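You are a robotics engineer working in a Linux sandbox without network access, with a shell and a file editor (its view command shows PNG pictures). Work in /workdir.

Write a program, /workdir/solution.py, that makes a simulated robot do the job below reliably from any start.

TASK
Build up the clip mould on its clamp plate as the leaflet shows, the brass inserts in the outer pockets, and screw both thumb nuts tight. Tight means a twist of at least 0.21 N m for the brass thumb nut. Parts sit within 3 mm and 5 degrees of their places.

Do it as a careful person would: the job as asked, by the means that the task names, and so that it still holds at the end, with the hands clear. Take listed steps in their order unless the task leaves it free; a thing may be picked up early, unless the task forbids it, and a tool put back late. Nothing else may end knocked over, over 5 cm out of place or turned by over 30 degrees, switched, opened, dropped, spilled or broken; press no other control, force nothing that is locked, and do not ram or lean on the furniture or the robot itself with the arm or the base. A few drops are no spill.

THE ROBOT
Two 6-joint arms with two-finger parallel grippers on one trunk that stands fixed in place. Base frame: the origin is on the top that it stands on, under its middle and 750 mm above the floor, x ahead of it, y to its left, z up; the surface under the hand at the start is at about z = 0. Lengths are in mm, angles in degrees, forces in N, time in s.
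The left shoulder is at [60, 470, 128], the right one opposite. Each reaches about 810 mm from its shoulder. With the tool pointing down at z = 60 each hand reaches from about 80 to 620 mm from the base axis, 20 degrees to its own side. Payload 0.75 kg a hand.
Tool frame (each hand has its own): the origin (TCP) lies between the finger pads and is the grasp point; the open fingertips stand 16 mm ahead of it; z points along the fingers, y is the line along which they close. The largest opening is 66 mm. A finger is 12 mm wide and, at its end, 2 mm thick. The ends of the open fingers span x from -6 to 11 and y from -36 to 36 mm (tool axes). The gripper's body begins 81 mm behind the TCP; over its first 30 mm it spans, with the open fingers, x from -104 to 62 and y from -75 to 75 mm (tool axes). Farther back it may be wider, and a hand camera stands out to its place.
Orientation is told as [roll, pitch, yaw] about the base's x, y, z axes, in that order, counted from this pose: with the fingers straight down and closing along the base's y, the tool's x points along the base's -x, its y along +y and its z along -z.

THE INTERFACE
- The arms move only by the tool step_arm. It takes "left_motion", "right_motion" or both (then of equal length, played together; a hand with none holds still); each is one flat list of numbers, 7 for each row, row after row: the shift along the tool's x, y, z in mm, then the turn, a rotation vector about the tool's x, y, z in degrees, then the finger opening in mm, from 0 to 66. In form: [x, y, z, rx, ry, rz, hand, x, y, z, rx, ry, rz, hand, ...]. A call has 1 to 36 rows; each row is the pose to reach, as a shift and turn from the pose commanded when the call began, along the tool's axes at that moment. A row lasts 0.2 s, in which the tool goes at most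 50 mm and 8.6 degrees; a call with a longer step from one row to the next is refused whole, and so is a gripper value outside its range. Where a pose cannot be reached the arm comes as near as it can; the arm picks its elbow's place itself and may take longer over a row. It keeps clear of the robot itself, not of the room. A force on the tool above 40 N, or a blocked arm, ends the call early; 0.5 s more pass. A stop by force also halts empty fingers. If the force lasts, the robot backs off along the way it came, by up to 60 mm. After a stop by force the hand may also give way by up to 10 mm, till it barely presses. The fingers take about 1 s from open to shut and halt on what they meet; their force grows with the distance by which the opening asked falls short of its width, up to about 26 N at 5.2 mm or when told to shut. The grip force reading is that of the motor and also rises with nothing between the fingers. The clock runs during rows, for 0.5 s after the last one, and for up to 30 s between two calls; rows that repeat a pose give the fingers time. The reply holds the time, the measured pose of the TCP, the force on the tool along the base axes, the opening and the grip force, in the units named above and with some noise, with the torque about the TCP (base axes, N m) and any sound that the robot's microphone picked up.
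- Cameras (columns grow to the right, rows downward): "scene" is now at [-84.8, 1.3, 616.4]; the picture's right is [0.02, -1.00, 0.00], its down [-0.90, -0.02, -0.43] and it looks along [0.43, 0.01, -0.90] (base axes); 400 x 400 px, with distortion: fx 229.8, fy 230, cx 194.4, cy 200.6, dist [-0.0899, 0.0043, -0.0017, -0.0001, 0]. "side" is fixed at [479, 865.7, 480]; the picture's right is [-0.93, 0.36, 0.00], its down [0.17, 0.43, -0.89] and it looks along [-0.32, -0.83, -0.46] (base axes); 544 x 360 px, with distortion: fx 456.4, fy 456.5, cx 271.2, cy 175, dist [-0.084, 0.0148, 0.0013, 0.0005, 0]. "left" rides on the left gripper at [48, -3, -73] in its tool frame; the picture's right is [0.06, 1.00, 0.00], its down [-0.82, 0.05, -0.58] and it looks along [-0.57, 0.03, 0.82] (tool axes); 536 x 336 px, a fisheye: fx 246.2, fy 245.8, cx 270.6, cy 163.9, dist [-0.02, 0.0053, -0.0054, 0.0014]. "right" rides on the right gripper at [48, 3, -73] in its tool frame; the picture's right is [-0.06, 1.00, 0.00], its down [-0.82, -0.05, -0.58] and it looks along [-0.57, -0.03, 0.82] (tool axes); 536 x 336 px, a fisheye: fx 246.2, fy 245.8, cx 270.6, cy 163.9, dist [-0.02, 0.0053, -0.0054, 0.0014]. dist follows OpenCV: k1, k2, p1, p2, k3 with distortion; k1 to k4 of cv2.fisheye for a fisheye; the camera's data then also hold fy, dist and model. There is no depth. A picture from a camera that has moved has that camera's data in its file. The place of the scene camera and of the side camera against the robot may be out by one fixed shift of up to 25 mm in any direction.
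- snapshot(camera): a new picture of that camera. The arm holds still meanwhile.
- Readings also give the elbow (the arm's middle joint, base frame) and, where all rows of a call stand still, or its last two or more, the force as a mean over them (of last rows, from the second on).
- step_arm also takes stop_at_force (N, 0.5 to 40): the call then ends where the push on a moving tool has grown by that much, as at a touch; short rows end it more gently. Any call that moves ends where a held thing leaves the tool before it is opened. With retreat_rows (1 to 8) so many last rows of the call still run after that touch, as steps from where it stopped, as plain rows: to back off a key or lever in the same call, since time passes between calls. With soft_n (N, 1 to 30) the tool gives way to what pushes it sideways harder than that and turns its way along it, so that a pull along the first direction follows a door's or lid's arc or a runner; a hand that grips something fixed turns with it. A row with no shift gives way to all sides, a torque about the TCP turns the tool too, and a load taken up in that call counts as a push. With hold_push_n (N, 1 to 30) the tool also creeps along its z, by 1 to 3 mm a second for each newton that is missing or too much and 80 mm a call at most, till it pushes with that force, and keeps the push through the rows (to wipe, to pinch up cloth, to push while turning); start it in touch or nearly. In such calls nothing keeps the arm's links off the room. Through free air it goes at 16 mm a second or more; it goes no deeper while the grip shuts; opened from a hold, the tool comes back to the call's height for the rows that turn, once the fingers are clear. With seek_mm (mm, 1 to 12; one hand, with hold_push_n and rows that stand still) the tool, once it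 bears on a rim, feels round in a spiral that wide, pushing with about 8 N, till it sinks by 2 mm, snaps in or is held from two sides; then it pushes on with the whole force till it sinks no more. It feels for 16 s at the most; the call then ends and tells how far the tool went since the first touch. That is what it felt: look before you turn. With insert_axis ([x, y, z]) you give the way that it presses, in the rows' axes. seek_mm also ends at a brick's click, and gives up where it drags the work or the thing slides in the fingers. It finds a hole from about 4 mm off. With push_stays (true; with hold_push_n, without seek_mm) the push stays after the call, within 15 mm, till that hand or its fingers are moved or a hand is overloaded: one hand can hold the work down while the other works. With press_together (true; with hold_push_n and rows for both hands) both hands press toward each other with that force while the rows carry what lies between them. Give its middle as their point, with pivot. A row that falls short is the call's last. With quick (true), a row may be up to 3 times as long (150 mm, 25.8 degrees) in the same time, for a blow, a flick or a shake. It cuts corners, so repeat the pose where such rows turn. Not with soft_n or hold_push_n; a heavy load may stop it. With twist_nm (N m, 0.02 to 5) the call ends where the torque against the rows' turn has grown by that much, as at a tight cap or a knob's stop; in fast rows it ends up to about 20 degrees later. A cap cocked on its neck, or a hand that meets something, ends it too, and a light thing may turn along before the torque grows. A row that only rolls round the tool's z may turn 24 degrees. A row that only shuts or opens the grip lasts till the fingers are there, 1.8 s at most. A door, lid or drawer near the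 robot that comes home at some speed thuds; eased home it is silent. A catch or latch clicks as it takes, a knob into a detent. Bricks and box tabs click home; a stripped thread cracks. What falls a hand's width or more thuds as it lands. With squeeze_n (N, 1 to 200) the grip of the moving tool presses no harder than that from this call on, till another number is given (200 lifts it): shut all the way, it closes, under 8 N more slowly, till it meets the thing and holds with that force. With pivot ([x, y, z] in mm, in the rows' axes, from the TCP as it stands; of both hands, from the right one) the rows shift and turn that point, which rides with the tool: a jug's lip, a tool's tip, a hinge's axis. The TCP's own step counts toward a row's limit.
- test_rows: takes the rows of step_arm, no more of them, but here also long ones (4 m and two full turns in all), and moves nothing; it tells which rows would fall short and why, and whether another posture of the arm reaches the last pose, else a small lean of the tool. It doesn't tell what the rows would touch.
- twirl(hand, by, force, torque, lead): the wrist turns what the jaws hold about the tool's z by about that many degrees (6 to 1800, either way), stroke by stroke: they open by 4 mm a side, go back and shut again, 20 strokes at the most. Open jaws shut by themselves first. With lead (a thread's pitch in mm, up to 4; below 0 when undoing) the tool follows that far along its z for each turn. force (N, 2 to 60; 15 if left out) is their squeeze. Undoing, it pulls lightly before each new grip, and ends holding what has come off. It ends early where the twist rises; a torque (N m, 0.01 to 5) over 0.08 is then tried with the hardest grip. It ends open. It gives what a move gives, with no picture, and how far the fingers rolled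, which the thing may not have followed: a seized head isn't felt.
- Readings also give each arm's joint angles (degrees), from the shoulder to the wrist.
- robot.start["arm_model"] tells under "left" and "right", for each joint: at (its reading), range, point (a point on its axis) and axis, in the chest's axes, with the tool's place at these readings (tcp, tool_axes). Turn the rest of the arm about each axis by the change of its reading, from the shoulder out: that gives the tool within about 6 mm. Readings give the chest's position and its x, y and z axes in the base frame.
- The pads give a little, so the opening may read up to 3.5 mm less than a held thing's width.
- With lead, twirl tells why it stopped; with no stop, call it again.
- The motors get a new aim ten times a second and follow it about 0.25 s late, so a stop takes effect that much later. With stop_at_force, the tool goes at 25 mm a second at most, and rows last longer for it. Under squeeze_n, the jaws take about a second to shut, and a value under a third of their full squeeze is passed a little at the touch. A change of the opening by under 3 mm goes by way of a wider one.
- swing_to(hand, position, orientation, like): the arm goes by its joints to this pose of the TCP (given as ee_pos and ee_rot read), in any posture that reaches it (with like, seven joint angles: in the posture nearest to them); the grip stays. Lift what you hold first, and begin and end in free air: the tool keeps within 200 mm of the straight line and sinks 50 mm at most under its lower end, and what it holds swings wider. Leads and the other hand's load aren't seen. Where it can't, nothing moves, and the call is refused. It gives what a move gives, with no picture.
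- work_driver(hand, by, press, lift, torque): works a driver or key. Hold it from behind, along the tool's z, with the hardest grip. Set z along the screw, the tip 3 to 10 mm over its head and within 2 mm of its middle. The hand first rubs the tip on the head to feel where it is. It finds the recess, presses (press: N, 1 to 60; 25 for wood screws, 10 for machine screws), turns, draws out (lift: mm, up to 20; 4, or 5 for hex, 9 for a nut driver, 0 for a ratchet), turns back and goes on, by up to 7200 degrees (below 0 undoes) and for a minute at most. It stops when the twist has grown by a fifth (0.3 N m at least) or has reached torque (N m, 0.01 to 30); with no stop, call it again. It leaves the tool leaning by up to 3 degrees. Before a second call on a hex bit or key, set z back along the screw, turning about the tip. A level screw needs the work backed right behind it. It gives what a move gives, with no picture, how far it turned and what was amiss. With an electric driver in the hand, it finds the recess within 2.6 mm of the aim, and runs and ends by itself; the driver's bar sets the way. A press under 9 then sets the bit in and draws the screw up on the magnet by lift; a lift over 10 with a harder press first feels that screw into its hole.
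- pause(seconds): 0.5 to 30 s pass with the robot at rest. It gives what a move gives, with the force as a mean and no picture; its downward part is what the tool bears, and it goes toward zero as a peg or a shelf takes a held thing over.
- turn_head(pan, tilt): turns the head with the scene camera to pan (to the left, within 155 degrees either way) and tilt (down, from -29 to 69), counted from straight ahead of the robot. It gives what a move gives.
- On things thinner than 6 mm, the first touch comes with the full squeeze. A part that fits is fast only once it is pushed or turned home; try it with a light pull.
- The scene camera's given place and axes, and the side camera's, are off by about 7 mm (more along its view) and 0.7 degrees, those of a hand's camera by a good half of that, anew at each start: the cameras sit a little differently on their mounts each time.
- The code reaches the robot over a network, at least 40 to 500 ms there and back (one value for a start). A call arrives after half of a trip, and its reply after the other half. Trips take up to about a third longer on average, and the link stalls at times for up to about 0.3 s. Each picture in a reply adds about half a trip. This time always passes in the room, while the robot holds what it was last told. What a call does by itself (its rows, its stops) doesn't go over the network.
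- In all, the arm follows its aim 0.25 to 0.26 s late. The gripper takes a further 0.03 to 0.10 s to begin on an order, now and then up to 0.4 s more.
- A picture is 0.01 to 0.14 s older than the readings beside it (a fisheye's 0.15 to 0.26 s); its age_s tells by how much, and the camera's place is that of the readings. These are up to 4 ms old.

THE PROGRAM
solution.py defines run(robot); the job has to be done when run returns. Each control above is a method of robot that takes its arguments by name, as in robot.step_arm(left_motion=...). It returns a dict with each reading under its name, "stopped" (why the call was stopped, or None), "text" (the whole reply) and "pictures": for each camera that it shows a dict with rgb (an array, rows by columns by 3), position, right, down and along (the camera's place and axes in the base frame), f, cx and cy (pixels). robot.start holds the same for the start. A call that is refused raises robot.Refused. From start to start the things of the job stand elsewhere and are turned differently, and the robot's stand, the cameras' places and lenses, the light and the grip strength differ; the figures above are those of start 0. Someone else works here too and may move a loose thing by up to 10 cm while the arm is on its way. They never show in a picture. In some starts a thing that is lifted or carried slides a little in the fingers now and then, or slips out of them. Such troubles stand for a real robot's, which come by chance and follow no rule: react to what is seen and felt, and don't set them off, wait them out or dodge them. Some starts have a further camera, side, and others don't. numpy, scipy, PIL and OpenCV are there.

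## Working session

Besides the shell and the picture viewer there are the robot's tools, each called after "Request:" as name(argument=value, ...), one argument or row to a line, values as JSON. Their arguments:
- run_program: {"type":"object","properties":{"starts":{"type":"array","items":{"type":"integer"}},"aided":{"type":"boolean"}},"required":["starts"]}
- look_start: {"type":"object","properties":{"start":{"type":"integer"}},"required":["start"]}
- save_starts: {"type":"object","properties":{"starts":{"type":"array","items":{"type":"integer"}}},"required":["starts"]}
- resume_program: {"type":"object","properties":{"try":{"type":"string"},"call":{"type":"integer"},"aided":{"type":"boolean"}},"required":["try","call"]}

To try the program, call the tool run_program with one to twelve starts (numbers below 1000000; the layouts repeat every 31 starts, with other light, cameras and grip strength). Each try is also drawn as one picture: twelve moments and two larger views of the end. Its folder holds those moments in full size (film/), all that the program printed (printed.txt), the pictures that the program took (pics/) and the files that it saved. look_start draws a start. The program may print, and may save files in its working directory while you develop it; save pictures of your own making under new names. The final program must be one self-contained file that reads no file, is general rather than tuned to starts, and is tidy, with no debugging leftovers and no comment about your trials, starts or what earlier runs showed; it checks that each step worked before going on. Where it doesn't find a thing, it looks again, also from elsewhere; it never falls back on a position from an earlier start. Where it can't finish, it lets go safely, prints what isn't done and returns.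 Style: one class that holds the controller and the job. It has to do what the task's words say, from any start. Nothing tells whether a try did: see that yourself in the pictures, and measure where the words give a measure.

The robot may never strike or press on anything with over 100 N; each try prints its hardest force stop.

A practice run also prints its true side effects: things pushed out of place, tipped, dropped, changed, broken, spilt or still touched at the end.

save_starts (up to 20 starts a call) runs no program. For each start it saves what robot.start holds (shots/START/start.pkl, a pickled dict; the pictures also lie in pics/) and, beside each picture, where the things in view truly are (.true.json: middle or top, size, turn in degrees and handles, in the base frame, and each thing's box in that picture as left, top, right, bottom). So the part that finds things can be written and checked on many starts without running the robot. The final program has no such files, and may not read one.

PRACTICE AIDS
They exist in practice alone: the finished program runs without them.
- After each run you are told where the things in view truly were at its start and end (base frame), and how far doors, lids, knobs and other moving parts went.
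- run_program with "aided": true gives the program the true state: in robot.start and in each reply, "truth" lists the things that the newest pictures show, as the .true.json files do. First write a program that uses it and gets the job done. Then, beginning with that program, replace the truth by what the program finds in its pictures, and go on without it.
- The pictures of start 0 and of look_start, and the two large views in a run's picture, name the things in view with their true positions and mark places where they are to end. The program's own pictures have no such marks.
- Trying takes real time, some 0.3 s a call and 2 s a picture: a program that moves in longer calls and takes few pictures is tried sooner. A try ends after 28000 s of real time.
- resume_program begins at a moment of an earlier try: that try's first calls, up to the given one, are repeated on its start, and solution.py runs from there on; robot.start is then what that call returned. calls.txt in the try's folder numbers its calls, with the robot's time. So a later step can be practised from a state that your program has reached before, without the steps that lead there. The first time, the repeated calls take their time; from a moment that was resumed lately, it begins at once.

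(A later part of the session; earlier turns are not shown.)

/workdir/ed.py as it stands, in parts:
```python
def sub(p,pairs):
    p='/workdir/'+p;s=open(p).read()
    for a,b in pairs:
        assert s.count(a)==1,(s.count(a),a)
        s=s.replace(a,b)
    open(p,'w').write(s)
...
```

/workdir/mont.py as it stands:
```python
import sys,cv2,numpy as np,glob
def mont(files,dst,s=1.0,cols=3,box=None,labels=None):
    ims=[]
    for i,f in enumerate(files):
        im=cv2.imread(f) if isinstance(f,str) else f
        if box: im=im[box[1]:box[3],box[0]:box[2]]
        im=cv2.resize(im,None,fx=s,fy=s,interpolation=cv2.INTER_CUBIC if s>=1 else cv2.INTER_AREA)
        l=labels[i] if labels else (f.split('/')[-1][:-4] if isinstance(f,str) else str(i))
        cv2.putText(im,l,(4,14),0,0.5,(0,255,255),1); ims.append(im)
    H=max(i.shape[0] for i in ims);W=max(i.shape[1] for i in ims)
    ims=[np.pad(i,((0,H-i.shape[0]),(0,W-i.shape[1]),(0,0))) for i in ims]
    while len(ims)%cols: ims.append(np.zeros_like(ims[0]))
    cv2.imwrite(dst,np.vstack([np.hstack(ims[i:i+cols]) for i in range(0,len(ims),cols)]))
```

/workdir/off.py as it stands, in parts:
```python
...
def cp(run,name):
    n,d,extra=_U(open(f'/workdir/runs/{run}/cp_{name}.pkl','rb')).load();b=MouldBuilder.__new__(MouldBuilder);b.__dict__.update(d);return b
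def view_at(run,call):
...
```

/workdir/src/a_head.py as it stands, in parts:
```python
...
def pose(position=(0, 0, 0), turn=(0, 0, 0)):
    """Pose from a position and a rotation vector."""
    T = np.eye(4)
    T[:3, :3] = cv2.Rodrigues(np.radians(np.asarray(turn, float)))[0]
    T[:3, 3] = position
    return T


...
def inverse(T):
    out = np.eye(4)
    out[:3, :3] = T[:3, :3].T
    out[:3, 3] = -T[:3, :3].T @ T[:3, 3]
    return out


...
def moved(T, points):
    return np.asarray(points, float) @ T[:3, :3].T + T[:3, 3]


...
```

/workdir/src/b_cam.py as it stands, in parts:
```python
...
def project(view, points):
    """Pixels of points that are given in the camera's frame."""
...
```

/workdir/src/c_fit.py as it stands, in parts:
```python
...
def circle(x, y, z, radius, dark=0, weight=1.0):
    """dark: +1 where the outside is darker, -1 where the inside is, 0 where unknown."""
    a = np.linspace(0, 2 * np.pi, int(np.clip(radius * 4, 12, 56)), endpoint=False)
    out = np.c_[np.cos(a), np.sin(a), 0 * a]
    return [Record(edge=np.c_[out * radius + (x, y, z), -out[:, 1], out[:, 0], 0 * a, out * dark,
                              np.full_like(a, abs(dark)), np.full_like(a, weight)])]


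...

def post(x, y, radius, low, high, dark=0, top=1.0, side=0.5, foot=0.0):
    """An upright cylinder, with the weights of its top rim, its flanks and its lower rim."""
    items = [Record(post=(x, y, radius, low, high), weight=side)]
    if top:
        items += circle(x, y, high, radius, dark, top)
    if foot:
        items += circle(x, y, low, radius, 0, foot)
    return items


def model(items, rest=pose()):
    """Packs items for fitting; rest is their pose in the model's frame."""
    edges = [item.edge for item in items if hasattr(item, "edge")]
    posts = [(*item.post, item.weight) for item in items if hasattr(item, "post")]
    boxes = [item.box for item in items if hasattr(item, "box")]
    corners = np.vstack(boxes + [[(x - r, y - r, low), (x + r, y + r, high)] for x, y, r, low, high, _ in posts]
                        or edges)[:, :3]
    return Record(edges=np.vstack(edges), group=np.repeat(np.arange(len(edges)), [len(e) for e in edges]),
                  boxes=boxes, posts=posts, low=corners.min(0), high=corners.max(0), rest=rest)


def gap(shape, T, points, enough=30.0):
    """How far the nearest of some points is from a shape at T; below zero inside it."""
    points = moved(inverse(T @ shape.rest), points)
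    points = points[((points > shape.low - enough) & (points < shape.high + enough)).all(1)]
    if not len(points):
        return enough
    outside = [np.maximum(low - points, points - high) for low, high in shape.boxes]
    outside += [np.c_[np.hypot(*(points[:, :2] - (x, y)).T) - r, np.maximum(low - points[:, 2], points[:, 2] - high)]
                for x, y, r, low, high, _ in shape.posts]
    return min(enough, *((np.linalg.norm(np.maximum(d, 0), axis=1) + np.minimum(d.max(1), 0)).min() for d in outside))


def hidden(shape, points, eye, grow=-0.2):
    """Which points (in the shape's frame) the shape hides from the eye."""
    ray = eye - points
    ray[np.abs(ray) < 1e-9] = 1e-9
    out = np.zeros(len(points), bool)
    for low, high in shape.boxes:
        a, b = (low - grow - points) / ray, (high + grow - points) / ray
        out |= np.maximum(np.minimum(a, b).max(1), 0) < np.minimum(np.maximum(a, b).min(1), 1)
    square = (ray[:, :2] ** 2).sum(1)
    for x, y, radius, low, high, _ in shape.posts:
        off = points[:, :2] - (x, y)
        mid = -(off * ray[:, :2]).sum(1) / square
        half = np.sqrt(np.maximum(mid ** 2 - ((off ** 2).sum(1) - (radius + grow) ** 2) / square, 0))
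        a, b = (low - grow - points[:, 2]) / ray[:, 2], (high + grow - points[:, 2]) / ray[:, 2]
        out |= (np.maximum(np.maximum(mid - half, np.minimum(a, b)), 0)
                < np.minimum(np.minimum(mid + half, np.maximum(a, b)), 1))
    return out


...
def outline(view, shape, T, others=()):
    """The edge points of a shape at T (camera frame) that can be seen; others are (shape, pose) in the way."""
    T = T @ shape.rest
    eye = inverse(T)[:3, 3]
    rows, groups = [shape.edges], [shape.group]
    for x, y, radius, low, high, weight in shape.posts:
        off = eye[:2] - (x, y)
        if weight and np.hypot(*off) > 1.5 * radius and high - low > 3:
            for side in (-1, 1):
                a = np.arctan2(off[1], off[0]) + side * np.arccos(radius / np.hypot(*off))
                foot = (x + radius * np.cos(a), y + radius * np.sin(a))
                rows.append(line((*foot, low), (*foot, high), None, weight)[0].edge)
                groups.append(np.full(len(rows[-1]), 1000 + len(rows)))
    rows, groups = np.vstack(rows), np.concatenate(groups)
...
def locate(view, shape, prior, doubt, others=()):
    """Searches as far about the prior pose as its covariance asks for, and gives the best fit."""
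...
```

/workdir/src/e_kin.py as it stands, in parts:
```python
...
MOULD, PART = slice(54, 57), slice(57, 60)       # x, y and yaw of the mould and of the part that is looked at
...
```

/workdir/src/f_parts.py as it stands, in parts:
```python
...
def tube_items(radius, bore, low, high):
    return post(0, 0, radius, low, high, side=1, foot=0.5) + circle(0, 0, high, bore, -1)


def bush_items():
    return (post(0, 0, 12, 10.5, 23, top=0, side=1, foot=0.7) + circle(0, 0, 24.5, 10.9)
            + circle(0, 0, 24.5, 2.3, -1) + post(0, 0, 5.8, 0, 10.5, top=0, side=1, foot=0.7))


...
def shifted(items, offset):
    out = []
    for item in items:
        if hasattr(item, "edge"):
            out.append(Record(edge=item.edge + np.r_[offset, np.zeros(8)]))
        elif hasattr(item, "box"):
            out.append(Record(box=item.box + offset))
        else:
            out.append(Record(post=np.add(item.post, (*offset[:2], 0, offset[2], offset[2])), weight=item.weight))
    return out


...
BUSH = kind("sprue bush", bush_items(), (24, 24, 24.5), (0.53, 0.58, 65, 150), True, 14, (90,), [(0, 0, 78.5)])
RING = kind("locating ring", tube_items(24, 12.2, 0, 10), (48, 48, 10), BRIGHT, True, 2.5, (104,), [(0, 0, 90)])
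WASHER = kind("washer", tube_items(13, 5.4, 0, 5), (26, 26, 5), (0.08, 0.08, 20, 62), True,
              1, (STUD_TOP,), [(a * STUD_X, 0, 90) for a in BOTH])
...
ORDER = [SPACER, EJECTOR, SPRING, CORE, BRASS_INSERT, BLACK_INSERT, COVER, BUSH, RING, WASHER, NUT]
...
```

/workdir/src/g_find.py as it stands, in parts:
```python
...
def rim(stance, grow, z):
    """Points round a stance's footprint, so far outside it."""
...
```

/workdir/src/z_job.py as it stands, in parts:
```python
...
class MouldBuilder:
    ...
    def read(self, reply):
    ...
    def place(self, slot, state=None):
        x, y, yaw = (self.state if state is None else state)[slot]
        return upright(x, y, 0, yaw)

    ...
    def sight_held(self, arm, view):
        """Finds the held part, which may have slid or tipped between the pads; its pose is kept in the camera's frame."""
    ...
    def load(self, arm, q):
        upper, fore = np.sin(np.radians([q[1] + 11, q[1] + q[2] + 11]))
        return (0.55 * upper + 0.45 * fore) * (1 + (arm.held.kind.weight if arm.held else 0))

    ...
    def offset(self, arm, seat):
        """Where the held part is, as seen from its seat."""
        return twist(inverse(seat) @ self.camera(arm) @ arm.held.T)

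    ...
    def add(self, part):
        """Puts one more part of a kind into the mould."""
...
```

View /workdir/v/a.png

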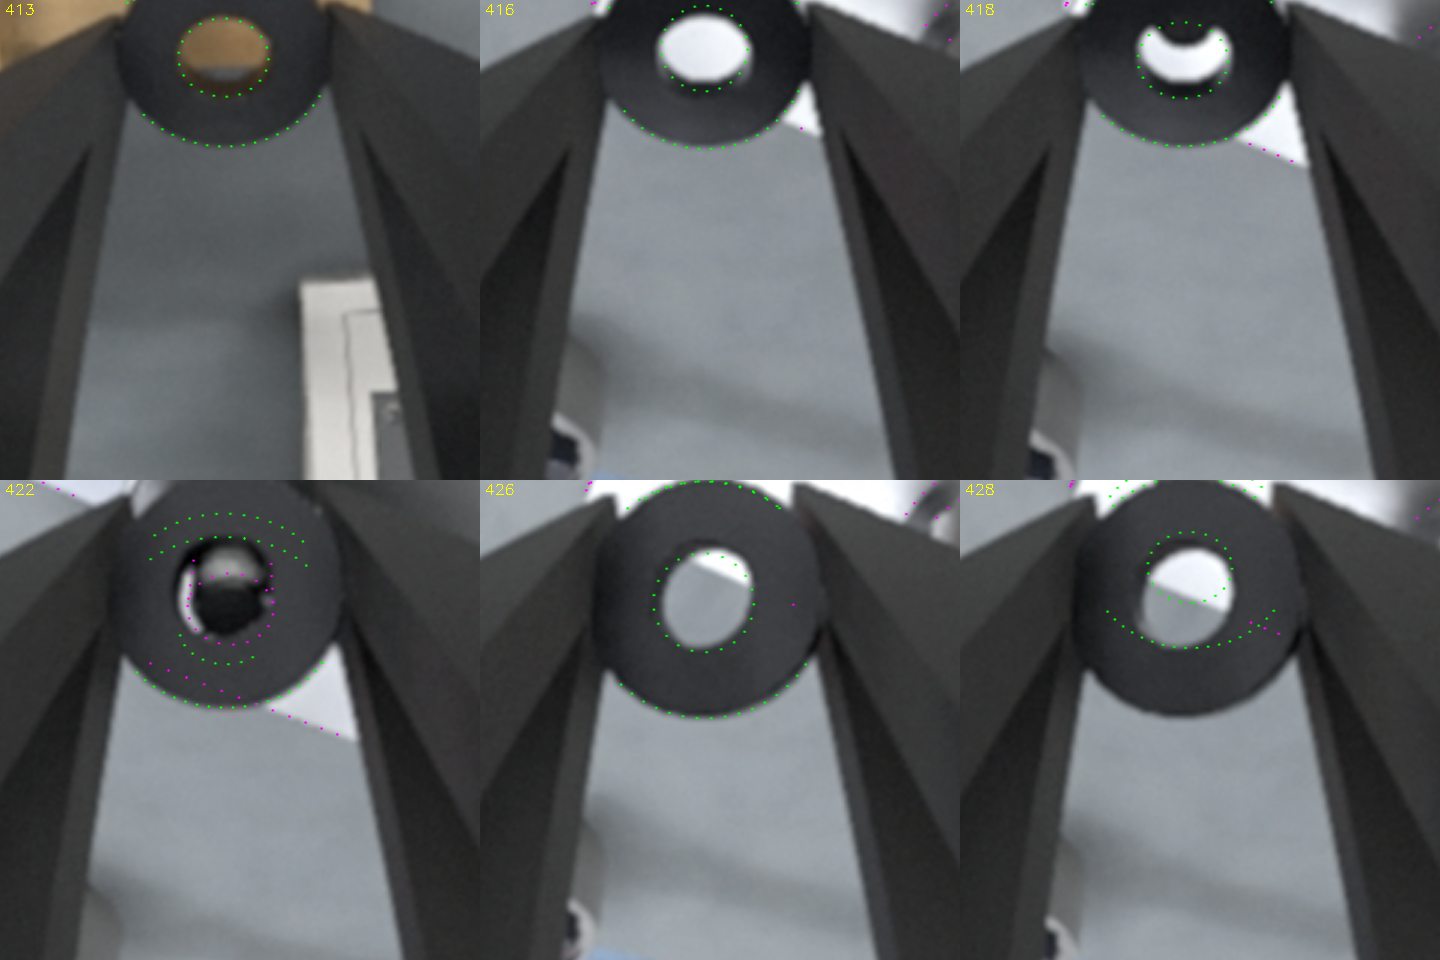

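```bash
cd /workdir && cat t_held.py off.py && cat > st1.py <<'E'
import glob,re,sys,collections,numpy as np
S=collections.defaultdict(lambda:collections.defaultdict(list))
for d in sorted(glob.glob(f'runs/{sys.argv[1]}_*')):
    part=None;state=None
    for l in open(d+'/dbg.txt'):
        t=l.split('] ',1)[-1]
        if t.startswith('====='): part=t[6:].strip().split(' ')[0]+t[6:].strip().split(' ')[-1][:1]
        if t.startswith('opening'): state='lift'
        if t.startswith('down'): state='down'; S[part]['downz'].append(float(t.split('[')[1].split()[2]))
        if t.startswith('in hand'):
            sh=float(t.split(']')[1].split()[0]); S[part][state].append(sh); state='over'
for p,v in S.items():
    print(p,' | '.join(f"{k} n{len(a)} {np.round(np.percentile(a,[0,5,50,95,100]),2)}" for k,a in v.items()))
E
python st1.py 023
```

```text
from off import *
import re,off
def one(run):
    out=[];off.say=lambda *a:out.append(' '.join(map(str,a[1:])))
    C,F=pickle.load(open(f'runs/{run}/log.pkl','rb'));S=snaps_of(run)
    b=cp(run,'map');held=None;res=[]
    for l in open(f'runs/{run}/dbg.txt'):
        m=re.match(r'\[(\d+) [^\]]*\] (.*)',l)
        if not m: continue
        c,t=int(m[1]),m[2]
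        if c>700: break
        if t.startswith('CHECKPOINT'): b=cp(run,t.split()[1])
        if t.startswith('===== ') and 'screw' not in t: kind=[k for k in ORDER if k.name==t[6:].strip()][0]
        if t.startswith('opening'): held=None
        if t.startswith('in hand'):
            v=view_at(run,c);arm=b.arms[C[c-1][1]['camera']=='right']
            if held is None: held=Record(kind=kind,T=v.fits[0][3],first=v.fits[0][3],share=.8);res.append(f'\n{kind.name[:8]:8}')
            arm.held=held
            if len(v.fits) in (3,4,15,16): v.T=b.place(MOULD)@inverse(v.fits[-1][3])
            ok=b.sight_held(arm,v);x=out[-1];tw=np.array(x[1:x.index(']')].split(),float);r=x[x.index(']')+1:].split()
            res.append(f"{c}:{'' if ok else 'FAIL'}{r[0]}"+('*' if r[-1]!='2' else '')+(str(tw[[0,2,4]]).replace(' ',',').replace(',,',',') if np.abs(tw/[1.2,1,1.2,2,2.5,2]).max()>1 else ''))
    return run+' '.join(res)
if __name__=='__main__':
    from multiprocessing import Pool
    with Pool(2) as p:
        for r in p.imap(one,sys.argv[1:]): print(r)
"""offline helpers: load sources, checkpoints and views of a run"""
import sys,glob,json,pickle,os,time,zlib
os.environ.setdefault('OMP_NUM_THREADS','1')
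exec(compile(''.join(open(f).read() for f in sorted(glob.glob('/workdir/src/[a-z]_*.py'))),'all','exec'),globals())
np.set_printoptions(precision=2,suppress=True,linewidth=170,legacy='1.25')
def say(*a,**k): print(*a)
def checkpoint(*a,**k): pass
class _U(pickle.Unpickler):
    def persistent_load(s, p):
        k = (ORDER + [STAND])[p[0]]
        return k if p[1] < 0 else (k.stances + k.tumbles)[p[1]]
def cp(run,name):
    n,d,extra=_U(open(f'/workdir/runs/{run}/cp_{name}.pkl','rb')).load();b=MouldBuilder.__new__(MouldBuilder);b.__dict__.update(d);return b
def view_at(run,call):
    from PIL import Image
    C,F=pickle.load(open(f'/workdir/runs/{run}/log.pkl','rb'))
    fs={int(f.split('/')[-1].split('_')[0]):f for f in glob.glob(f'/workdir/runs/{run}/pics/*.png')}
    snaps=[i+1 for i,c in enumerate(C) if c[0]=='snapshot'];keys=sorted(k for k in fs if k>0)[-len(snaps):]
    d=[v for v in pickle.load(open(f'/workdir/runs/{run}/views.pkl','rb')) if v['call']==call][-1]
    v=Record(**d);v.rgb=np.asarray(Image.open(fs[keys[snaps.index(call)]]).convert('RGB'),np.float32)
    v.clear=np.unpackbits(np.frombuffer(zlib.decompress(v.clear),np.uint8).reshape(v.shape[0],-1) if isinstance(v.clear,bytes) else v.clear,axis=1)[:,:v.rgb.shape[1]].copy();balance(v);v.fits=[f for f in F if f[0]==call]
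    return v
def snaps_of(run):
    C,F=pickle.load(open(f'/workdir/runs/{run}/log.pkl','rb'))
    return [i+1 for i,c in enumerate(C) if c[0]=='snapshot' and c[1]['camera']!='scene']
spacers lift n30 [0.71 0.74 0.92 0.98 0.99] | over n54 [0.81 0.83 0.89 0.94 0.95] | downz n24 [-1.66 -1.13 -0.58  0.02  0.23] | down n24 [0.78 0.8  0.89 0.97 0.99]
ejectorp lift n13 [0.69 0.7  0.73 0.76 0.77] | over n23 [0.68 0.7  0.73 0.75 0.76] | downz n11 [0.22 0.26 0.49 1.06 1.26] | down n11 [0.68 0.7  0.75 0.8  0.8 ]
springs lift n24 [0.66 0.67 0.79 0.92 0.94] | over n46 [0.71 0.73 0.83 0.92 0.92] | downz n22 [-0.78 -0.65  0.04  1.18  1.59] | down n22 [0.63 0.64 0.84 1.   1.  ]
corep lift n14 [0.91 0.92 0.94 0.96 0.97] | over n25 [0.89 0.89 0.91 0.96 0.96] | downz n11 [-0.54 -0.5  -0.16  0.36  0.43] | down n11 [0.84 0.86 0.92 0.96 0.97]
brassi lift n25 [0.86 0.87 0.94 0.99 0.99] | over n46 [0.78 0.79 0.87 0.94 0.96] | downz n22 [-1.04 -1.   -0.71 -0.24  0.23] | down n22 [0.72 0.77 0.89 0.95 0.97]
blacki lift n24 [0.64 0.67 0.8  0.93 0.95] | over n46 [0.68 0.74 0.92 0.96 0.97] | downz n22 [-1.76 -1.44 -0.91 -0.17  0.25] | down n22 [0.67 0.73 0.8  0.88 0.96]
coverp lift n11 [0.73 0.75 0.83 0.92 0.94] | over n22 [0.71 0.73 0.86 0.92 0.93] | downz n11 [-0.56 -0.48 -0.27  0.12  0.19] | down n11 [0.8  0.83 0.88 0.9  0.91]
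sprueb lift n16 [0.71 0.74 0.86 0.96 0.96] | over n26 [0.71 0.73 0.86 0.94 0.96] | downz n10 [-1.12 -1.09 -0.62  0.09  0.36] | down n10 [0.72 0.74 0.86 0.93 0.93]
locatingr lift n11 [0.77 0.8  0.9  0.96 0.99] | over n21 [0.73 0.73 0.76 0.83 0.86] | downz n10 [-0.89 -0.48  0.42  0.51  0.51] | down n10 [0.55 0.59 0.68 0.84 0.84]
washerw lift n26 [0.59 0.64 0.76 0.86 0.9 ] | over n51 [0.32 0.49 0.59 0.68 0.84] | downz n22 [-2.   -1.84 -0.86  9.5  16.7 ] | down n22 [0.38 0.47 0.79 0.99 1.  ]
thumbn lift n24 [0.62 0.71 0.78 0.88 0.92] | over n43 [0.6  0.64 0.72 0.85 0.93] | downz n19 [-1.65 -1.41 -0.66  0.03  0.26] | down n19 [0.69 0.69 0.75 0.86 0.94]
```

```bash
cd /workdir && cat ed.py && cp -r src old/src_023 && cat > e1.py <<'E'
from ed import *
sub('src/c_fit.py','''def post(x, y, radius, low, high, dark=0, top=1.0, side=0.5, foot=0.0):
    """An upright cylinder, with the weights of its top rim, its flanks and its lower rim."""
    items = [Record(post=(x, y, radius, low, high), weight=side)]''','''def post(x, y, radius, low, high, dark=0, top=1.0, side=0.5, foot=0.0, bore=0.0):
    """An upright cylinder, with the weights of its top rim, its flanks and its lower rim; one sees through its bore."""
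    items = [Record(post=(x, y, radius, low, high, side, bore))]''')
sub('src/c_fit.py','''posts = [(*item.post, item.weight) for item in items if hasattr(item, "post")]''','''posts = [item.post for item in items if hasattr(item, "post")]''')
sub('src/c_fit.py','''for x, y, r, low, high, _ in posts]''','''for x, y, r, low, high, *_ in posts]''')
sub('src/c_fit.py','''for x, y, r, low, high, _ in shape.posts]''','''for x, y, r, low, high, *_ in shape.posts]''')
sub('src/c_fit.py','''    for x, y, radius, low, high, _ in shape.posts:
        off = points[:, :2] - (x, y)
        mid = -(off * ray[:, :2]).sum(1) / square
        half = np.sqrt(np.maximum(mid ** 2 - ((off ** 2).sum(1) - (radius + grow) ** 2) / square, 0))
        a, b = (low - grow - points[:, 2]) / ray[:, 2], (high + grow - points[:, 2]) / ray[:, 2]
        out |= (np.maximum(np.maximum(mid - half, np.minimum(a, b)), 0)
                < np.minimum(np.minimum(mid + half, np.maximum(a, b)), 1))
''','''    for x, y, radius, low, high, _, bore in shape.posts:
        off = points[:, :2] - (x, y)
        mid = -(off * ray[:, :2]).sum(1) / square
        half = np.sqrt(np.maximum(mid ** 2 - ((off ** 2).sum(1) - (radius + grow) ** 2) / square, 0))
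        a, b = (low - grow - points[:, 2]) / ray[:, 2], (high + grow - points[:, 2]) / ray[:, 2]
        ends = (np.maximum(np.maximum(mid - half, np.minimum(a, b)), 0),
                np.minimum(np.minimum(mid + half, np.maximum(a, b)), 1))
        meets = ends[0] < ends[1]
        if bore:
            meets &= np.maximum(*(np.linalg.norm(off + t[:, None] * ray[:, :2], axis=1) for t in ends)) > bore - grow
        out |= meets
''')
sub('src/c_fit.py','''    for x, y, radius, low, high, weight in shape.posts:''','''    for x, y, radius, low, high, weight, _ in shape.posts:''')
sub('src/f_parts.py','''Record(post=np.add(item.post, (*offset[:2], 0, offset[2], offset[2])), weight=item.weight)''','''Record(post=np.add(item.post, (*offset[:2], 0, offset[2], offset[2], 0, 0)))''')
sub('src/f_parts.py','''def bush_items():''','''def ring_items(radius, bore, height, dark):
    return (post(0, 0, radius, 0, height, side=1, foot=0.5, bore=bore) + circle(0, 0, height, bore, dark)
            + circle(0, 0, 0, bore))


def bush_items():''')
sub('src/f_parts.py','tube_items(24, 12.2, 0, 10)','ring_items(24, 12.2, 10, -1)')
sub('src/f_parts.py','tube_items(13, 5.4, 0, 5)','ring_items(13, 5.4, 5, 0)')
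E
PYTHONPATH=. python e1.py && grep -n "posts" src/*.py
```

```text
def sub(p,pairs):
    p='/workdir/'+p;s=open(p).read()
    for a,b in pairs:
        assert s.count(a)==1,(s.count(a),a)
        s=s.replace(a,b)
    open(p,'w').write(s)
def cut(p,a,b,new):
    """replace from marker a up to (not including) marker b"""
    p='/workdir/'+p;s=open(p).read();assert s.count(a)==1,(s.count(a),a)
    i=s.index(a);j=s.index(b,i+1) if b else len(s)
    open(p,'w').write(s[:i]+new+s[j:])Traceback (most recent call last):
  File "/workdir/e1.py", line 2, in <module>
    sub('src/c_fit.py','''def post(x, y, radius, low, high, dark=0, top=1.0, side=0.5, foot=0.0):
    ~~~^^^^^^^^^^^^^^^^^^^^^^^^^^^^^^^^^^^^^^^^^^^^^^^^^^^^^^^^^^^^^^^^^^^^^^^^^^^^^^^^^^^^^^^^^^
        """An upright cylinder, with the weights of its top rim, its flanks and its lower rim."""
        ^^^^^^^^^^^^^^^^^^^^^^^^^^^^^^^^^^^^^^^^^^^^^^^^^^^^^^^^^^^^^^^^^^^^^^^^^^^^^^^^^^^^^^^^^
        items = [Record(post=(x, y, radius, low, high), weight=side)]''','''def post(x, y, radius, low, high, dark=0, top=1.0, side=0.5, foot=0.0, bore=0.0):
        ^^^^^^^^^^^^^^^^^^^^^^^^^^^^^^^^^^^^^^^^^^^^^^^^^^^^^^^^^^^^^^^^^^^^^^^^^^^^^^^^^^^^^^^^^^^^^^^^^^^^^^^^^^^^^^^^^^^^^^^^^^^^^^^^^^^^^^^^^^^^^^^^^^^^^
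        """An upright cylinder, with the weights of its top rim, its flanks and its lower rim; one sees through its bore."""
        ^^^^^^^^^^^^^^^^^^^^^^^^^^^^^^^^^^^^^^^^^^^^^^^^^^^^^^^^^^^^^^^^^^^^^^^^^^^^^^^^^^^^^^^^^^^^^^^^^^^^^^^^^^^^^^^^^^^^
        items = [Record(post=(x, y, radius, low, high, side, bore))]''')
        ^^^^^^^^^^^^^^^^^^^^^^^^^^^^^^^^^^^^^^^^^^^^^^^^^^^^^^^^^^^^^^^^
TypeError: sub() takes 2 positional arguments but 3 were given
```

```bash
cd /workdir && python - <<'E'
s=open('ed.py').read()
s=s.replace("def sub(p,pairs):\n","def sub(p,pairs,new=None):\n    if new is not None: pairs=[(pairs,new)]\n")
open('ed.py','w').write(s)
s=open('off.py').read()
s=s.replace("b.__dict__.update(d);return b","b.__dict__.update(d);upgrade(b);return b")
s+='''
def upgrade(b):
    for m in [b.mould,b.body,getattr(b,'keep_out',b.body)]+[l[0] for l in b.leaflets]: m.posts=[tuple(p)+(0,)*(7-len(p)) for p in m.posts]
    for it in b.built:
        if hasattr(it,'post') and len(it.post)==5: it.post=(*it.post,it.weight,0)
'''
open('off.py','w').write(s)
E
PYTHONPATH=. python e1.py && grep -n "posts" src/*.py
cat > t_wash.py <<'E'
from off import *
import re,off
def one(run):
    out=[];off.say=lambda *a:out.append(' '.join(map(str,a[1:])))
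    C,F=pickle.load(open(f'runs/{run}/log.pkl','rb'))
    b=cp(run,'map');held=None;res=[];kind=None
    for l in open(f'runs/{run}/dbg.txt'):
        m=re.match(r'\[(\d+) [^\]]*\] (.*)',l)
        if not m: continue
        c,t=int(m[1]),m[2]
        if t.startswith('CHECKPOINT'): name=t.split()[1]
        if t.startswith('===== ') and 'screw' not in t:
            kind=[k for k in ORDER if k.name==t[6:].strip()][0]
            if kind in (WASHER,RING): b=cp(run,name)
        if kind not in (WASHER,RING): continue
        if t.startswith('opening'): held=None
        if t.startswith('in hand'):
            v=view_at(run,c);arm=b.arms[C[c-1][1]['camera']=='right']
            if held is None: held=Record(kind=kind,T=v.fits[0][3],first=v.fits[0][3],share=.8,seen=False);res.append(f'\n  {kind.name[:6]:6}')
            arm.held=held
            if len(v.fits) in (3,4,15,16): v.T=b.place(MOULD)@inverse(v.fits[-1][3])
            b.sight_held(arm,v);x=out[-1];tw=np.array(x[1:x.index(']')].split(),float);r=x[x.index(']')+1:].split()
            old=t[t.index(']')+1:].split()[0]
            res.append(f"{c}:{old}>{r[0]}/{r[1]}"+('*' if r[-1]!='2' else '')+' '+','.join(f'{a:.1f}' for a in tw[[0,2,4]])+' |')
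    return run+' '.join(res)
if __name__=='__main__':
    from multiprocessing import Pool
    with Pool(2) as p:
        for r in p.imap(one,sys.argv[1:]): print(r)
E
time python t_wash.py 023_start{3,13,9,0,4,5}
```

```text
src/c_fit.py:63:    posts = [item.post for item in items if hasattr(item, "post")]
src/c_fit.py:65:    corners = np.vstack(boxes + [[(x - r, y - r, low), (x + r, y + r, high)] for x, y, r, low, high, *_ in posts]
src/c_fit.py:68:                  boxes=boxes, posts=posts, low=corners.min(0), high=corners.max(0), rest=rest)
src/c_fit.py:79:                for x, y, r, low, high, *_ in shape.posts]
src/c_fit.py:92:    for x, y, radius, low, high, _, bore in shape.posts:
src/c_fit.py:117:    for x, y, radius, low, high, weight, _ in shape.posts:
023_start3
  locati 374:0.90>0.83/0.42 0.1,-0.1,0.0 | 376:0.76>0.74/0.53 -0.5,0.6,-0.2 | 378:0.76>0.78/0.52 0.2,-0.1,-0.5 | 382:0.67>0.69/0.33 -0.6,-0.2,0.1 | 
  washer 394:0.76>0.74/0.44 -0.1,0.1,-0.1 | 396:0.55>0.71/0.44 -0.1,0.2,-0.0 | 398:0.59>0.65/0.41 -0.2,0.3,0.0 | 401:0.62>0.62/0.17 -0.2,0.1,0.1 | 
  washer 413:0.80>0.75/0.45 -0.0,0.0,-0.2 | 416:0.55>0.65/0.46 -0.5,0.6,0.1 | 418:0.62>0.63/0.36 -0.2,0.3,0.1 | 422:0.46>0.47/0.18* -5.2,-8.6,-8.1 | 426:0.37>0.46/0.43* -4.0,-10.1,-16.3 | 428:0.32>0.35/0.41* -4.2,-1.7,-4.1 | 433:0.38>0.43/0.24* -8.1,-8.7,-0.3 |
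023_start13
  locati 376:0.93>0.83/0.40 0.0,-0.1,0.0 | 378:0.77>0.80/0.50 -0.0,-0.1,-0.4 | 380:0.80>0.83/0.44 -0.1,0.1,-0.4 | 383:0.67>0.67/0.37* 0.1,-0.2,-0.0 | 
  washer 395:0.73>0.70/0.42 -0.1,0.1,-0.1 | 397:0.56>0.72/0.44 -0.2,0.3,-0.1 | 399:0.55>0.67/0.42 -0.1,0.2,-0.0 | 403:0.94>0.75/0.22* 1.5,-0.7,-7.9 | 
  washer 415:0.78>0.75/0.41 -0.0,0.0,-0.1 | 418:0.61>0.68/0.54 -0.4,0.4,0.1 | 420:0.64>0.69/0.41 -0.1,0.4,0.1 | 426:0.82>0.85/0.31 0.0,-0.1,0.0 | 430:0.56>0.66/0.46* -0.1,-0.1,-0.0 | 432:0.58>0.64/0.42* -0.1,0.1,0.0 | 435:0.67>0.75/0.34 0.7,-1.2,-0.9 | 442:0.65>0.74/0.37 0.2,-0.1,-1.5 | 
  washer 456:0.64>0.75/0.42 0.0,-0.1,-0.2 | 458:0.52>0.73/0.46* -0.5,1.5,-4.1 | 460:0.57>0.66/0.46 0.1,-0.1,-0.1 | 464:0.92>0.88/0.40 0.0,-0.0,0.0 |
023_start9
  locati 350:0.84>0.82/0.49 -0.0,-0.0,-0.2 | 352:0.75>0.72/0.46 0.2,-0.5,-0.4 | 354:0.81>0.80/0.46 0.0,-0.1,-0.3 | 357:0.73>0.72/0.36 0.1,-0.2,0.0 | 
  washer 373:0.78>0.75/0.46 0.1,-0.2,-0.0 | 375:0.55>0.70/0.34* 0.5,1.2,-12.1 | 377:0.60>0.74/0.30 -0.0,-0.0,-0.0 | 380:0.69>0.80/0.28 0.1,-0.1,-0.0 | 
  washer 394:0.82>0.79/0.47 0.1,-0.2,-0.2 | 397:0.60>0.75/0.35* 0.3,1.4,-12.1 | 399:0.57>0.67/0.38 0.1,0.1,-0.0 | 407:0.92>1.00/0.45 -0.5,0.3,0.0 |
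023_start0
  locati 352:0.99>0.89/0.38 0.1,-0.2,0.1 | 354:0.74>0.74/0.45 -0.0,-0.2,-0.3 | 356:0.80>0.83/0.46 -0.1,0.1,-0.3 | 362:0.64>0.59/0.33* -0.0,-0.1,-0.0 | 
  washer 378:0.75>0.71/0.43 -0.2,0.3,-0.1 | 380:0.50>0.69/0.48 -0.1,0.2,-0.0 | 382:0.59>0.65/0.43 -0.1,0.2,-0.0 | 386:0.67>0.67/0.35 2.7,-3.5,-0.9 | 
  washer 398:0.74>0.69/0.35 -0.1,0.1,-0.0 | 400:0.69>0.87/0.39 0.0,-0.4,-0.1 | 
  washer 414:0.67>0.86/0.44 0.1,-0.0,-0.2 | 416:0.52>0.66/0.50* -0.2,0.4,0.1 | 418:0.58>0.65/0.44* -0.1,0.2,0.0 | 422:0.71>0.77/0.28 -0.1,0.1,0.1 |
023_start4
  locati 359:0.90>0.84/0.43 -0.0,-0.1,-0.1 | 362:0.83>0.86/0.51 -0.2,0.3,-0.2 | 
  locati 376:0.84>0.84/0.54 -0.2,0.2,-0.3 | 378:0.81>0.87/0.46 -0.4,0.5,-1.4 | 380:0.86>0.91/0.43 0.0,-0.1,-0.2 | 383:0.84>0.85/0.32 0.2,-0.3,0.0 | 
  washer 398:0.84>0.79/0.42 0.0,-0.1,0.1 | 401:0.62>0.67/0.39 0.1,-0.5,-0.1 | 403:0.66>0.76/0.41 0.2,-0.2,-0.1 | 409:0.84>0.82/0.17 -0.0,0.3,0.1 | 
  washer 421:0.81>0.84/0.43 -0.0,-0.0,-0.0 | 423:0.70>0.86/0.42 0.0,-0.1,-0.1 | 
  washer 437:0.74>0.93/0.38 0.0,-0.0,-0.1 | 439:0.59>0.74/0.48* 0.0,0.3,-0.1 | 441:0.52>0.74/0.39* -0.1,0.1,-0.0 | 444:1.00>0.82/0.25 0.8,-1.4,-0.6 |
023_start5
  locati 380:0.86>0.82/0.45 -0.1,0.0,-0.1 | 382:0.77>0.76/0.45 -0.1,-0.0,-0.3 | 384:0.76>0.79/0.45 0.2,-0.3,-0.4 | 388:0.55>0.49/0.33* 0.2,-0.4,-0.0 | 
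  washer 406:0.82>0.84/0.47 -0.1,0.1,-0.1 | 408:0.58>0.82/0.47 -0.2,0.3,-0.1 | 410:0.58>0.71/0.45 -0.2,0.3,0.0 | 416:0.71>0.73/0.39 -0.2,0.2,0.1 | 
  washer 429:0.79>0.79/0.43 -0.1,0.0,-0.2 | 432:0.58>0.67/0.50 -0.5,0.5,0.1 | 434:0.60>0.70/0.46 -0.1,0.2,0.1 | 437:0.92>0.92/0.34 -0.1,0.2,0.1 |
real	0m8.205s
user	0m15.218s
sys	0m0.265s
```

```bash
cd /workdir && cat > t_w2.py <<'E'
from off import *
from mont import mont
S=[('023_start3',416),('023_start3',418),('023_start13',397),('023_start9',375),('023_start0',380),('023_start5',432),('023_start4',439),('023_start5',410)]
ims=[]
for run,c in S:
    v=view_at(run,c);T=v.fits[0][3]
    r=locate(v,WASHER.shape,T,(1,1,1,1,1,.01));o=outline(v,WASHER.shape,r.T)
    im=(255*(v.rgb[...,::-1]/255)**.6).astype(np.uint8);s=4.5
    p0=(project(v,r.T[:3,3])-(42,42)).astype(int)
    im=cv2.resize(im[p0[1]:p0[1]+80,p0[0]:p0[0]+84],None,fx=s,fy=s,interpolation=cv2.INTER_CUBIC)
    for p in o.pixels: cv2.circle(im,tuple(int(round(x*16)) for x in (p-p0+.5)*s-.5),14,(0,255,0),-1,cv2.LINE_AA,4)
    ims.append(im);print(run,c,r.share,r.rms,r.T[:3,3])
mont(ims,'/workdir/v/a.png',1,4)
E
python t_w2.py
```

```text
023_start3 416 0.7733333333333334 0.3872125529429734 [ -2.31 -11.88  96.25]
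023_start3 418 0.6458036984352775 0.4049943224374642 [ -2.34 -11.63  92.18]
023_start13 397 0.7351712614870509 0.3664447939816919 [ -1.05 -15.79 101.08]
023_start9 375 0.7081881533101045 0.37194027311832456 [  4.8  -17.25  93.73]
023_start0 380 0.7370212765957447 0.395428581643417 [  1.56 -18.42 108.34]
023_start5 432 0.7497812773403325 0.46158894536269074 [ -0.72 -10.89 103.29]
023_start4 439 0.6946867565424265 0.4040793691478204 [ -0.69 -16.07 102.62]
023_start5 410 0.6968503937007874 0.5057411384012476 [ -0.75 -12.23 103.9 ]
```

View /workdir/v/a.png

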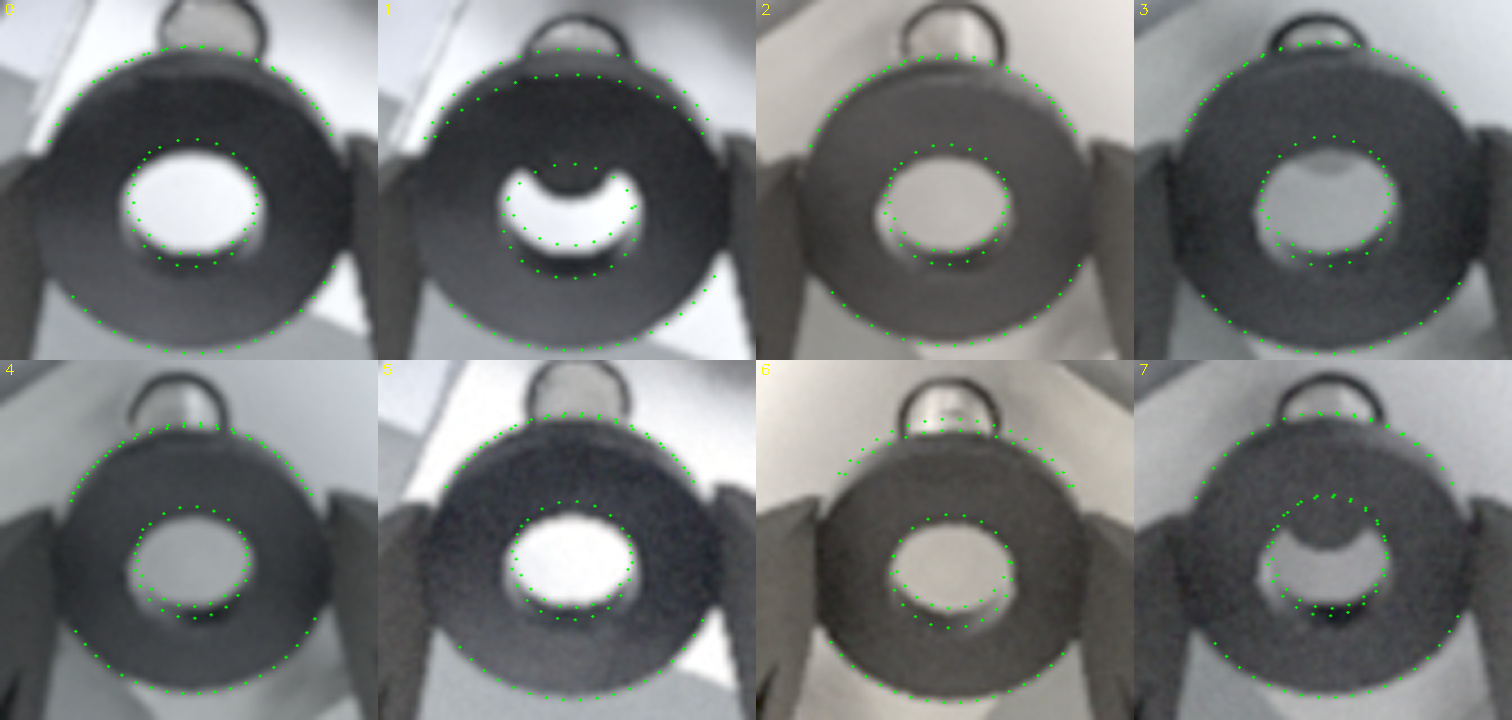

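```bash
cd /workdir && cat > t_w3.py <<'E'
from off import *
from mont import mont
import re
S=[]
for run in [f'023_start{i}' for i in (0,2,3,4,5,9,10,11,13,15)]:
    on=False;n=0
    for l in open(f'runs/{run}/dbg.txt'):
        if '=====' in l: on='washer' in l
        if 'opening' in l: n=0
        if on and '] seen' in l:
            n+=1
            if n==1: S.append((run,int(l[1:].split()[0])))
V=[]
for run,c in S:
    v=view_at(run,c);T=v.fits[0][3].copy();M=v.fits[-1][3]
    z=M[:3,2];ax=np.cross(T[:3,2],z);T[:3,:3]=pose(turn=np.degrees(ax))[:3,:3]@T[:3,:3]
    V.append((v,T))
print(len(V))
def shape(R,h,r,top,bot,rt=None):
    return model(post(0,0,R,0,h,side=1,foot=1,bore=r+.5)+circle(0,0,h-top,r,0)+circle(0,0,bot,r))
def score(p):
    sh=shape(*p);rs=[locate(v,sh,T,(1.5,1.5,1.5,.3,.3,.01)) for v,T in V]
    return np.mean([r.share for r in rs]),np.mean([r.rms for r in rs]),rs,sh
if __name__=='__main__':
    p=np.array([13,5,5.4,0,0.]);best=score(p);print(p,best[:2])
    for step in (.5,.25):
      for it in range(2):
        for i in (1,2,3,4):
            for s in (1,-1):
                while True:
                    q=p.copy();q[i]+=s*step*(.4 if i==2 else 1);r=score(q)
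                    if r[0]-.5*r[1]>best[0]-.5*best[1]: p,best=q,r;print(p,best[:2])
                    else: break
    ims=[]
    for (v,T),r in list(zip(V,best[2]))[:12]:
        o=outline(v,best[3],r.T);im=(255*(v.rgb[...,::-1]/255)**.6).astype(np.uint8);s=4.2
        p0=(project(v,r.T[:3,3])-(42,38)).astype(int)
        im=cv2.resize(im[p0[1]:p0[1]+80,p0[0]:p0[0]+84],None,fx=s,fy=s,interpolation=cv2.INTER_CUBIC)
        for q in o.pixels: cv2.circle(im,tuple(int(round(x*16)) for x in (q-p0+.5)*s-.5),14,(0,255,0),-1,cv2.LINE_AA,4)
        ims.append(im)
    mont(ims,'/workdir/v/a.png',1,4)
E
time python t_w3.py
```

```text
20
[13.   5.   5.4  0.   0. ] (0.7283563324318822, 0.43894193057321756)
[13.   4.5  5.4  0.   0. ] (0.753014038757229, 0.4089941603178168)
[13.   4.5  5.6  0.   0. ] (0.793842855296076, 0.3234783951054397)
[13.    4.75  5.6   0.    0.  ] (0.797007060083491, 0.32610924296929755)
[13.    4.75  5.7   0.    0.  ] (0.7955481830151869, 0.29259044766004544)
[13.   5.   5.7  0.   0. ] (0.8030162112689576, 0.3005242021791829)
[13.   5.   5.8  0.   0. ] (0.8025673075456015, 0.29068770139273)
real	0m15.494s
user	0m14.987s
sys	0m0.107s
```

View /workdir/v/a.png

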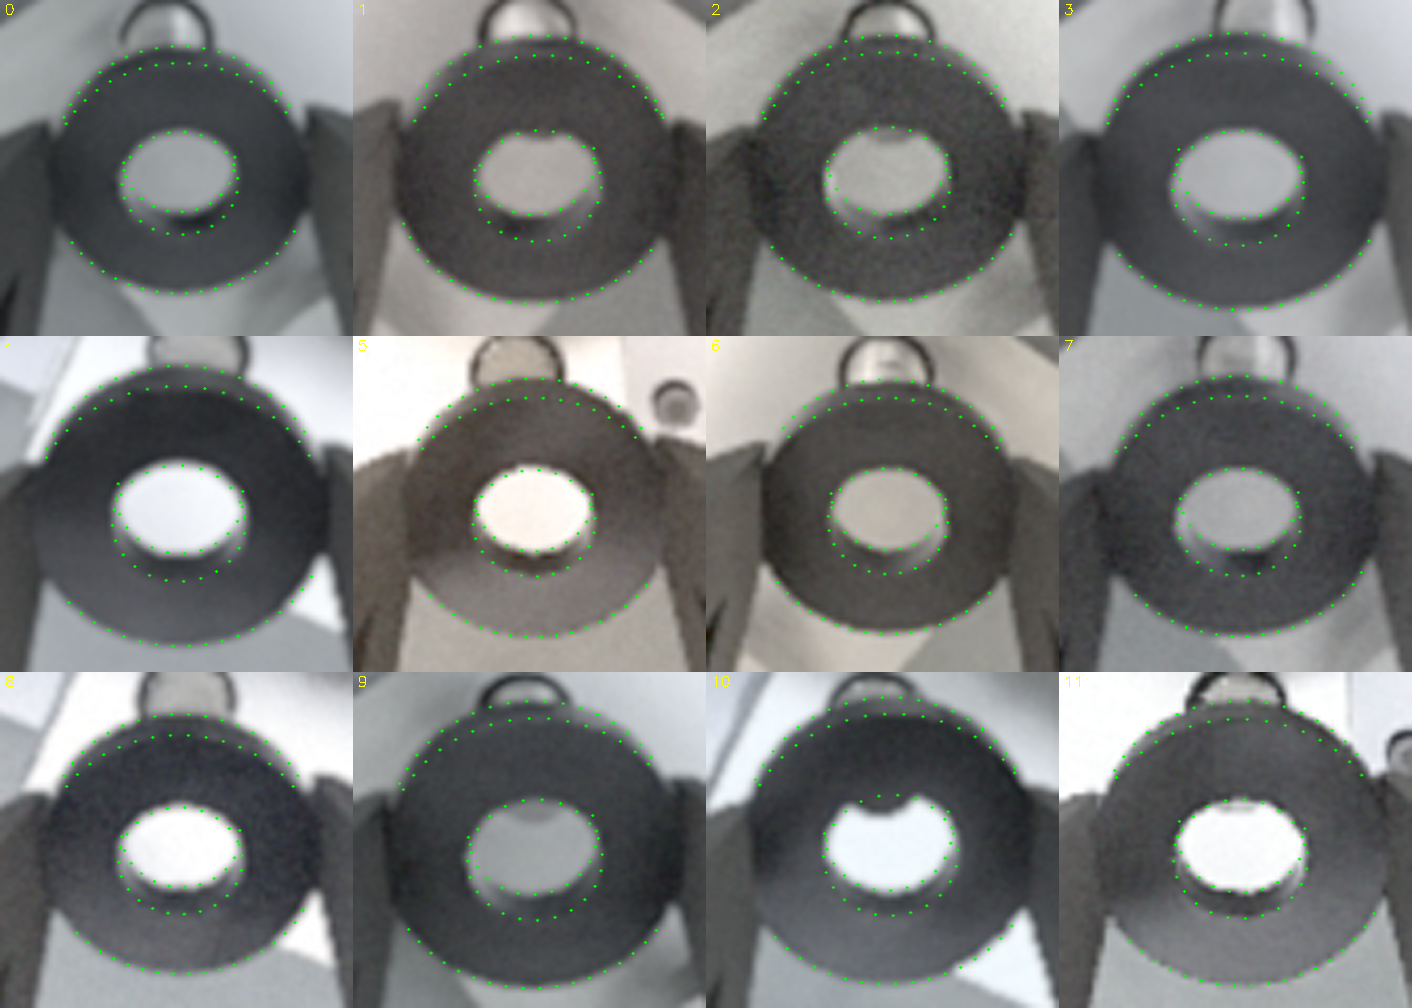

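```bash
cd /workdir && sed -i 's/ring_items(13, 5.4, 5, 0)/ring_items(13, 5.75, 5, 0)/' src/f_parts.py && cat > t_w4.py <<'E'
from off import *
from mont import mont
import re
key=sys.argv[1]
S=[]
for run in [f'023_start{i}' for i in (0,2,3,4,5,9,10,11,13,15)]:
    on=False;n=0
    for l in open(f'runs/{run}/dbg.txt'):
        if '=====' in l: on=key in l
        if 'opening' in l: n=0
        if on and '] seen' in l:
            n+=1
            if n==1 or n==2 and key in('ring','bush') : S.append((run,int(l[1:].split()[0])))
if key=='ring': S=[s for s in S if s[1]>300]
V=[]
for run,c in S:
    v=view_at(run,c);T=v.fits[0][3].copy();M=v.fits[-1][3]
    z=M[:3,2];ax=np.cross(T[:3,2],z);T[:3,:3]=pose(turn=np.degrees(ax))[:3,:3]@T[:3,:3]
    V.append((v,T))
print(len(V))
def shape(*p):
    if key=='ring': return model(post(0,0,24,0,p[0],side=1,foot=.5,bore=p[1])+circle(0,0,p[0],p[1],-1)+circle(0,0,0,p[2]))
    if key=='nut': return model(tube_items(15,p[0],p[1],p[2])+post(0,0,p[3],0,p[1],top=0,foot=.5))
    if key=='spring': return model(tube_items(7,p[0],0,p[1]))
P={'ring':([10,12.2,12.2],[1,.4,.4]),'nut':([5,5.5,17,10],[.4,1,1,1]),'spring':([3.8,23],[.4,1])}[key]
def score(p):
    sh=shape(*p);rs=[locate(v,sh,T,(1.5,1.5,1.5,.3,.3,.01)) for v,T in V]
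    return np.mean([r.share for r in rs]),np.mean([r.rms for r in rs]),rs,sh
p=np.array(P[0],float);best=score(p);print(p,best[:2])
for step in (.5,.25):
  for it in range(2):
    for i in range(len(p)):
        for s in (1,-1):
            while True:
                q=p.copy();q[i]+=s*step*P[1][i];r=score(q)
                if r[0]-.5*r[1]>best[0]-.5*best[1]: p,best=q,r;print(p,best[:2])
                else: break
ims=[]
for (v,T),r in list(zip(V,best[2]))[::2][:8]:
    w=70 if key=='ring' else 52
    o=outline(v,best[3],r.T);im=(255*(v.rgb[...,::-1]/255)**.8).astype(np.uint8);s=180/w
    p0=(project(v,moved(r.T,(0,0,8)))-(w,w)).astype(int)
    im=cv2.resize(im[p0[1]:p0[1]+2*w,p0[0]:p0[0]+2*w],None,fx=s,fy=s,interpolation=cv2.INTER_CUBIC)
    for q in o.pixels: cv2.circle(im,tuple(int(round(x*16)) for x in (q-p0+.5)*s-.5),14,(0,255,0),-1,cv2.LINE_AA,4)
    ims.append(im)
mont(ims,f'/workdir/v/{key}.png',1,4)
E
(python t_w4.py ring > /tmp/r.txt &  python t_w4.py nut > /tmp/n.txt; wait); python t_w4.py spring; cat /tmp/r.txt /tmp/n.txt; python -c "
import cv2,numpy as np
a=[cv2.imread(f'/workdir/v/{k}.png') for k in ('ring','nut')];w=min(x.shape[1] for x in a);cv2.imwrite('/workdir/v/a.png',np.vstack([x[:,:w] for x in a]))"
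```

```text
20
[ 3.8 23. ] (0.844388202824961, 0.4050044586203896)
[ 4. 23.] (0.9105945494084626, 0.33126082621475994)
[ 4.  23.5] (0.9198078084305366, 0.32299905341280766)
[ 4.1 23.5] (0.9183079583449955, 0.30762152344959093)
20
[10.  12.2 12.2] (0.7726793287588183, 0.4844288004241089)
[ 9.5 12.2 12.2] (0.8069759366583045, 0.40813708947868854)
[ 9.  12.2 12.2] (0.8112057899980124, 0.38878667755893653)
[ 9.  12.3 12.2] (0.8081499098622329, 0.373985014757847)
[ 9.25 12.3  12.2 ] (0.8098429150632172, 0.37336073992117913)
[ 9.25 12.3  12.3 ] (0.8117408295708509, 0.3691625853697208)
18
[ 5.   5.5 17.  10. ] (0.6992778609388641, 0.41475875075369156)
[ 5.2  5.5 17.  10. ] (0.7499377028026516, 0.3863611615537116)
[ 5.4  5.5 17.  10. ] (0.7786714622906196, 0.37104015521787104)
[ 5.4  5.  17.  10. ] (0.7915509636889575, 0.38375671517523613)
[ 5.5  5.  17.  10. ] (0.8045156886284048, 0.3927411791599747)
[ 5.5   5.25 17.   10.  ] (0.8037688994014116, 0.39049344139436903)
[ 5.5   5.25 17.25 10.  ] (0.8068564075321022, 0.3940133271675672)
[ 5.5   5.25 17.25  9.75] (0.8076866249169251, 0.3942246272175176)
```

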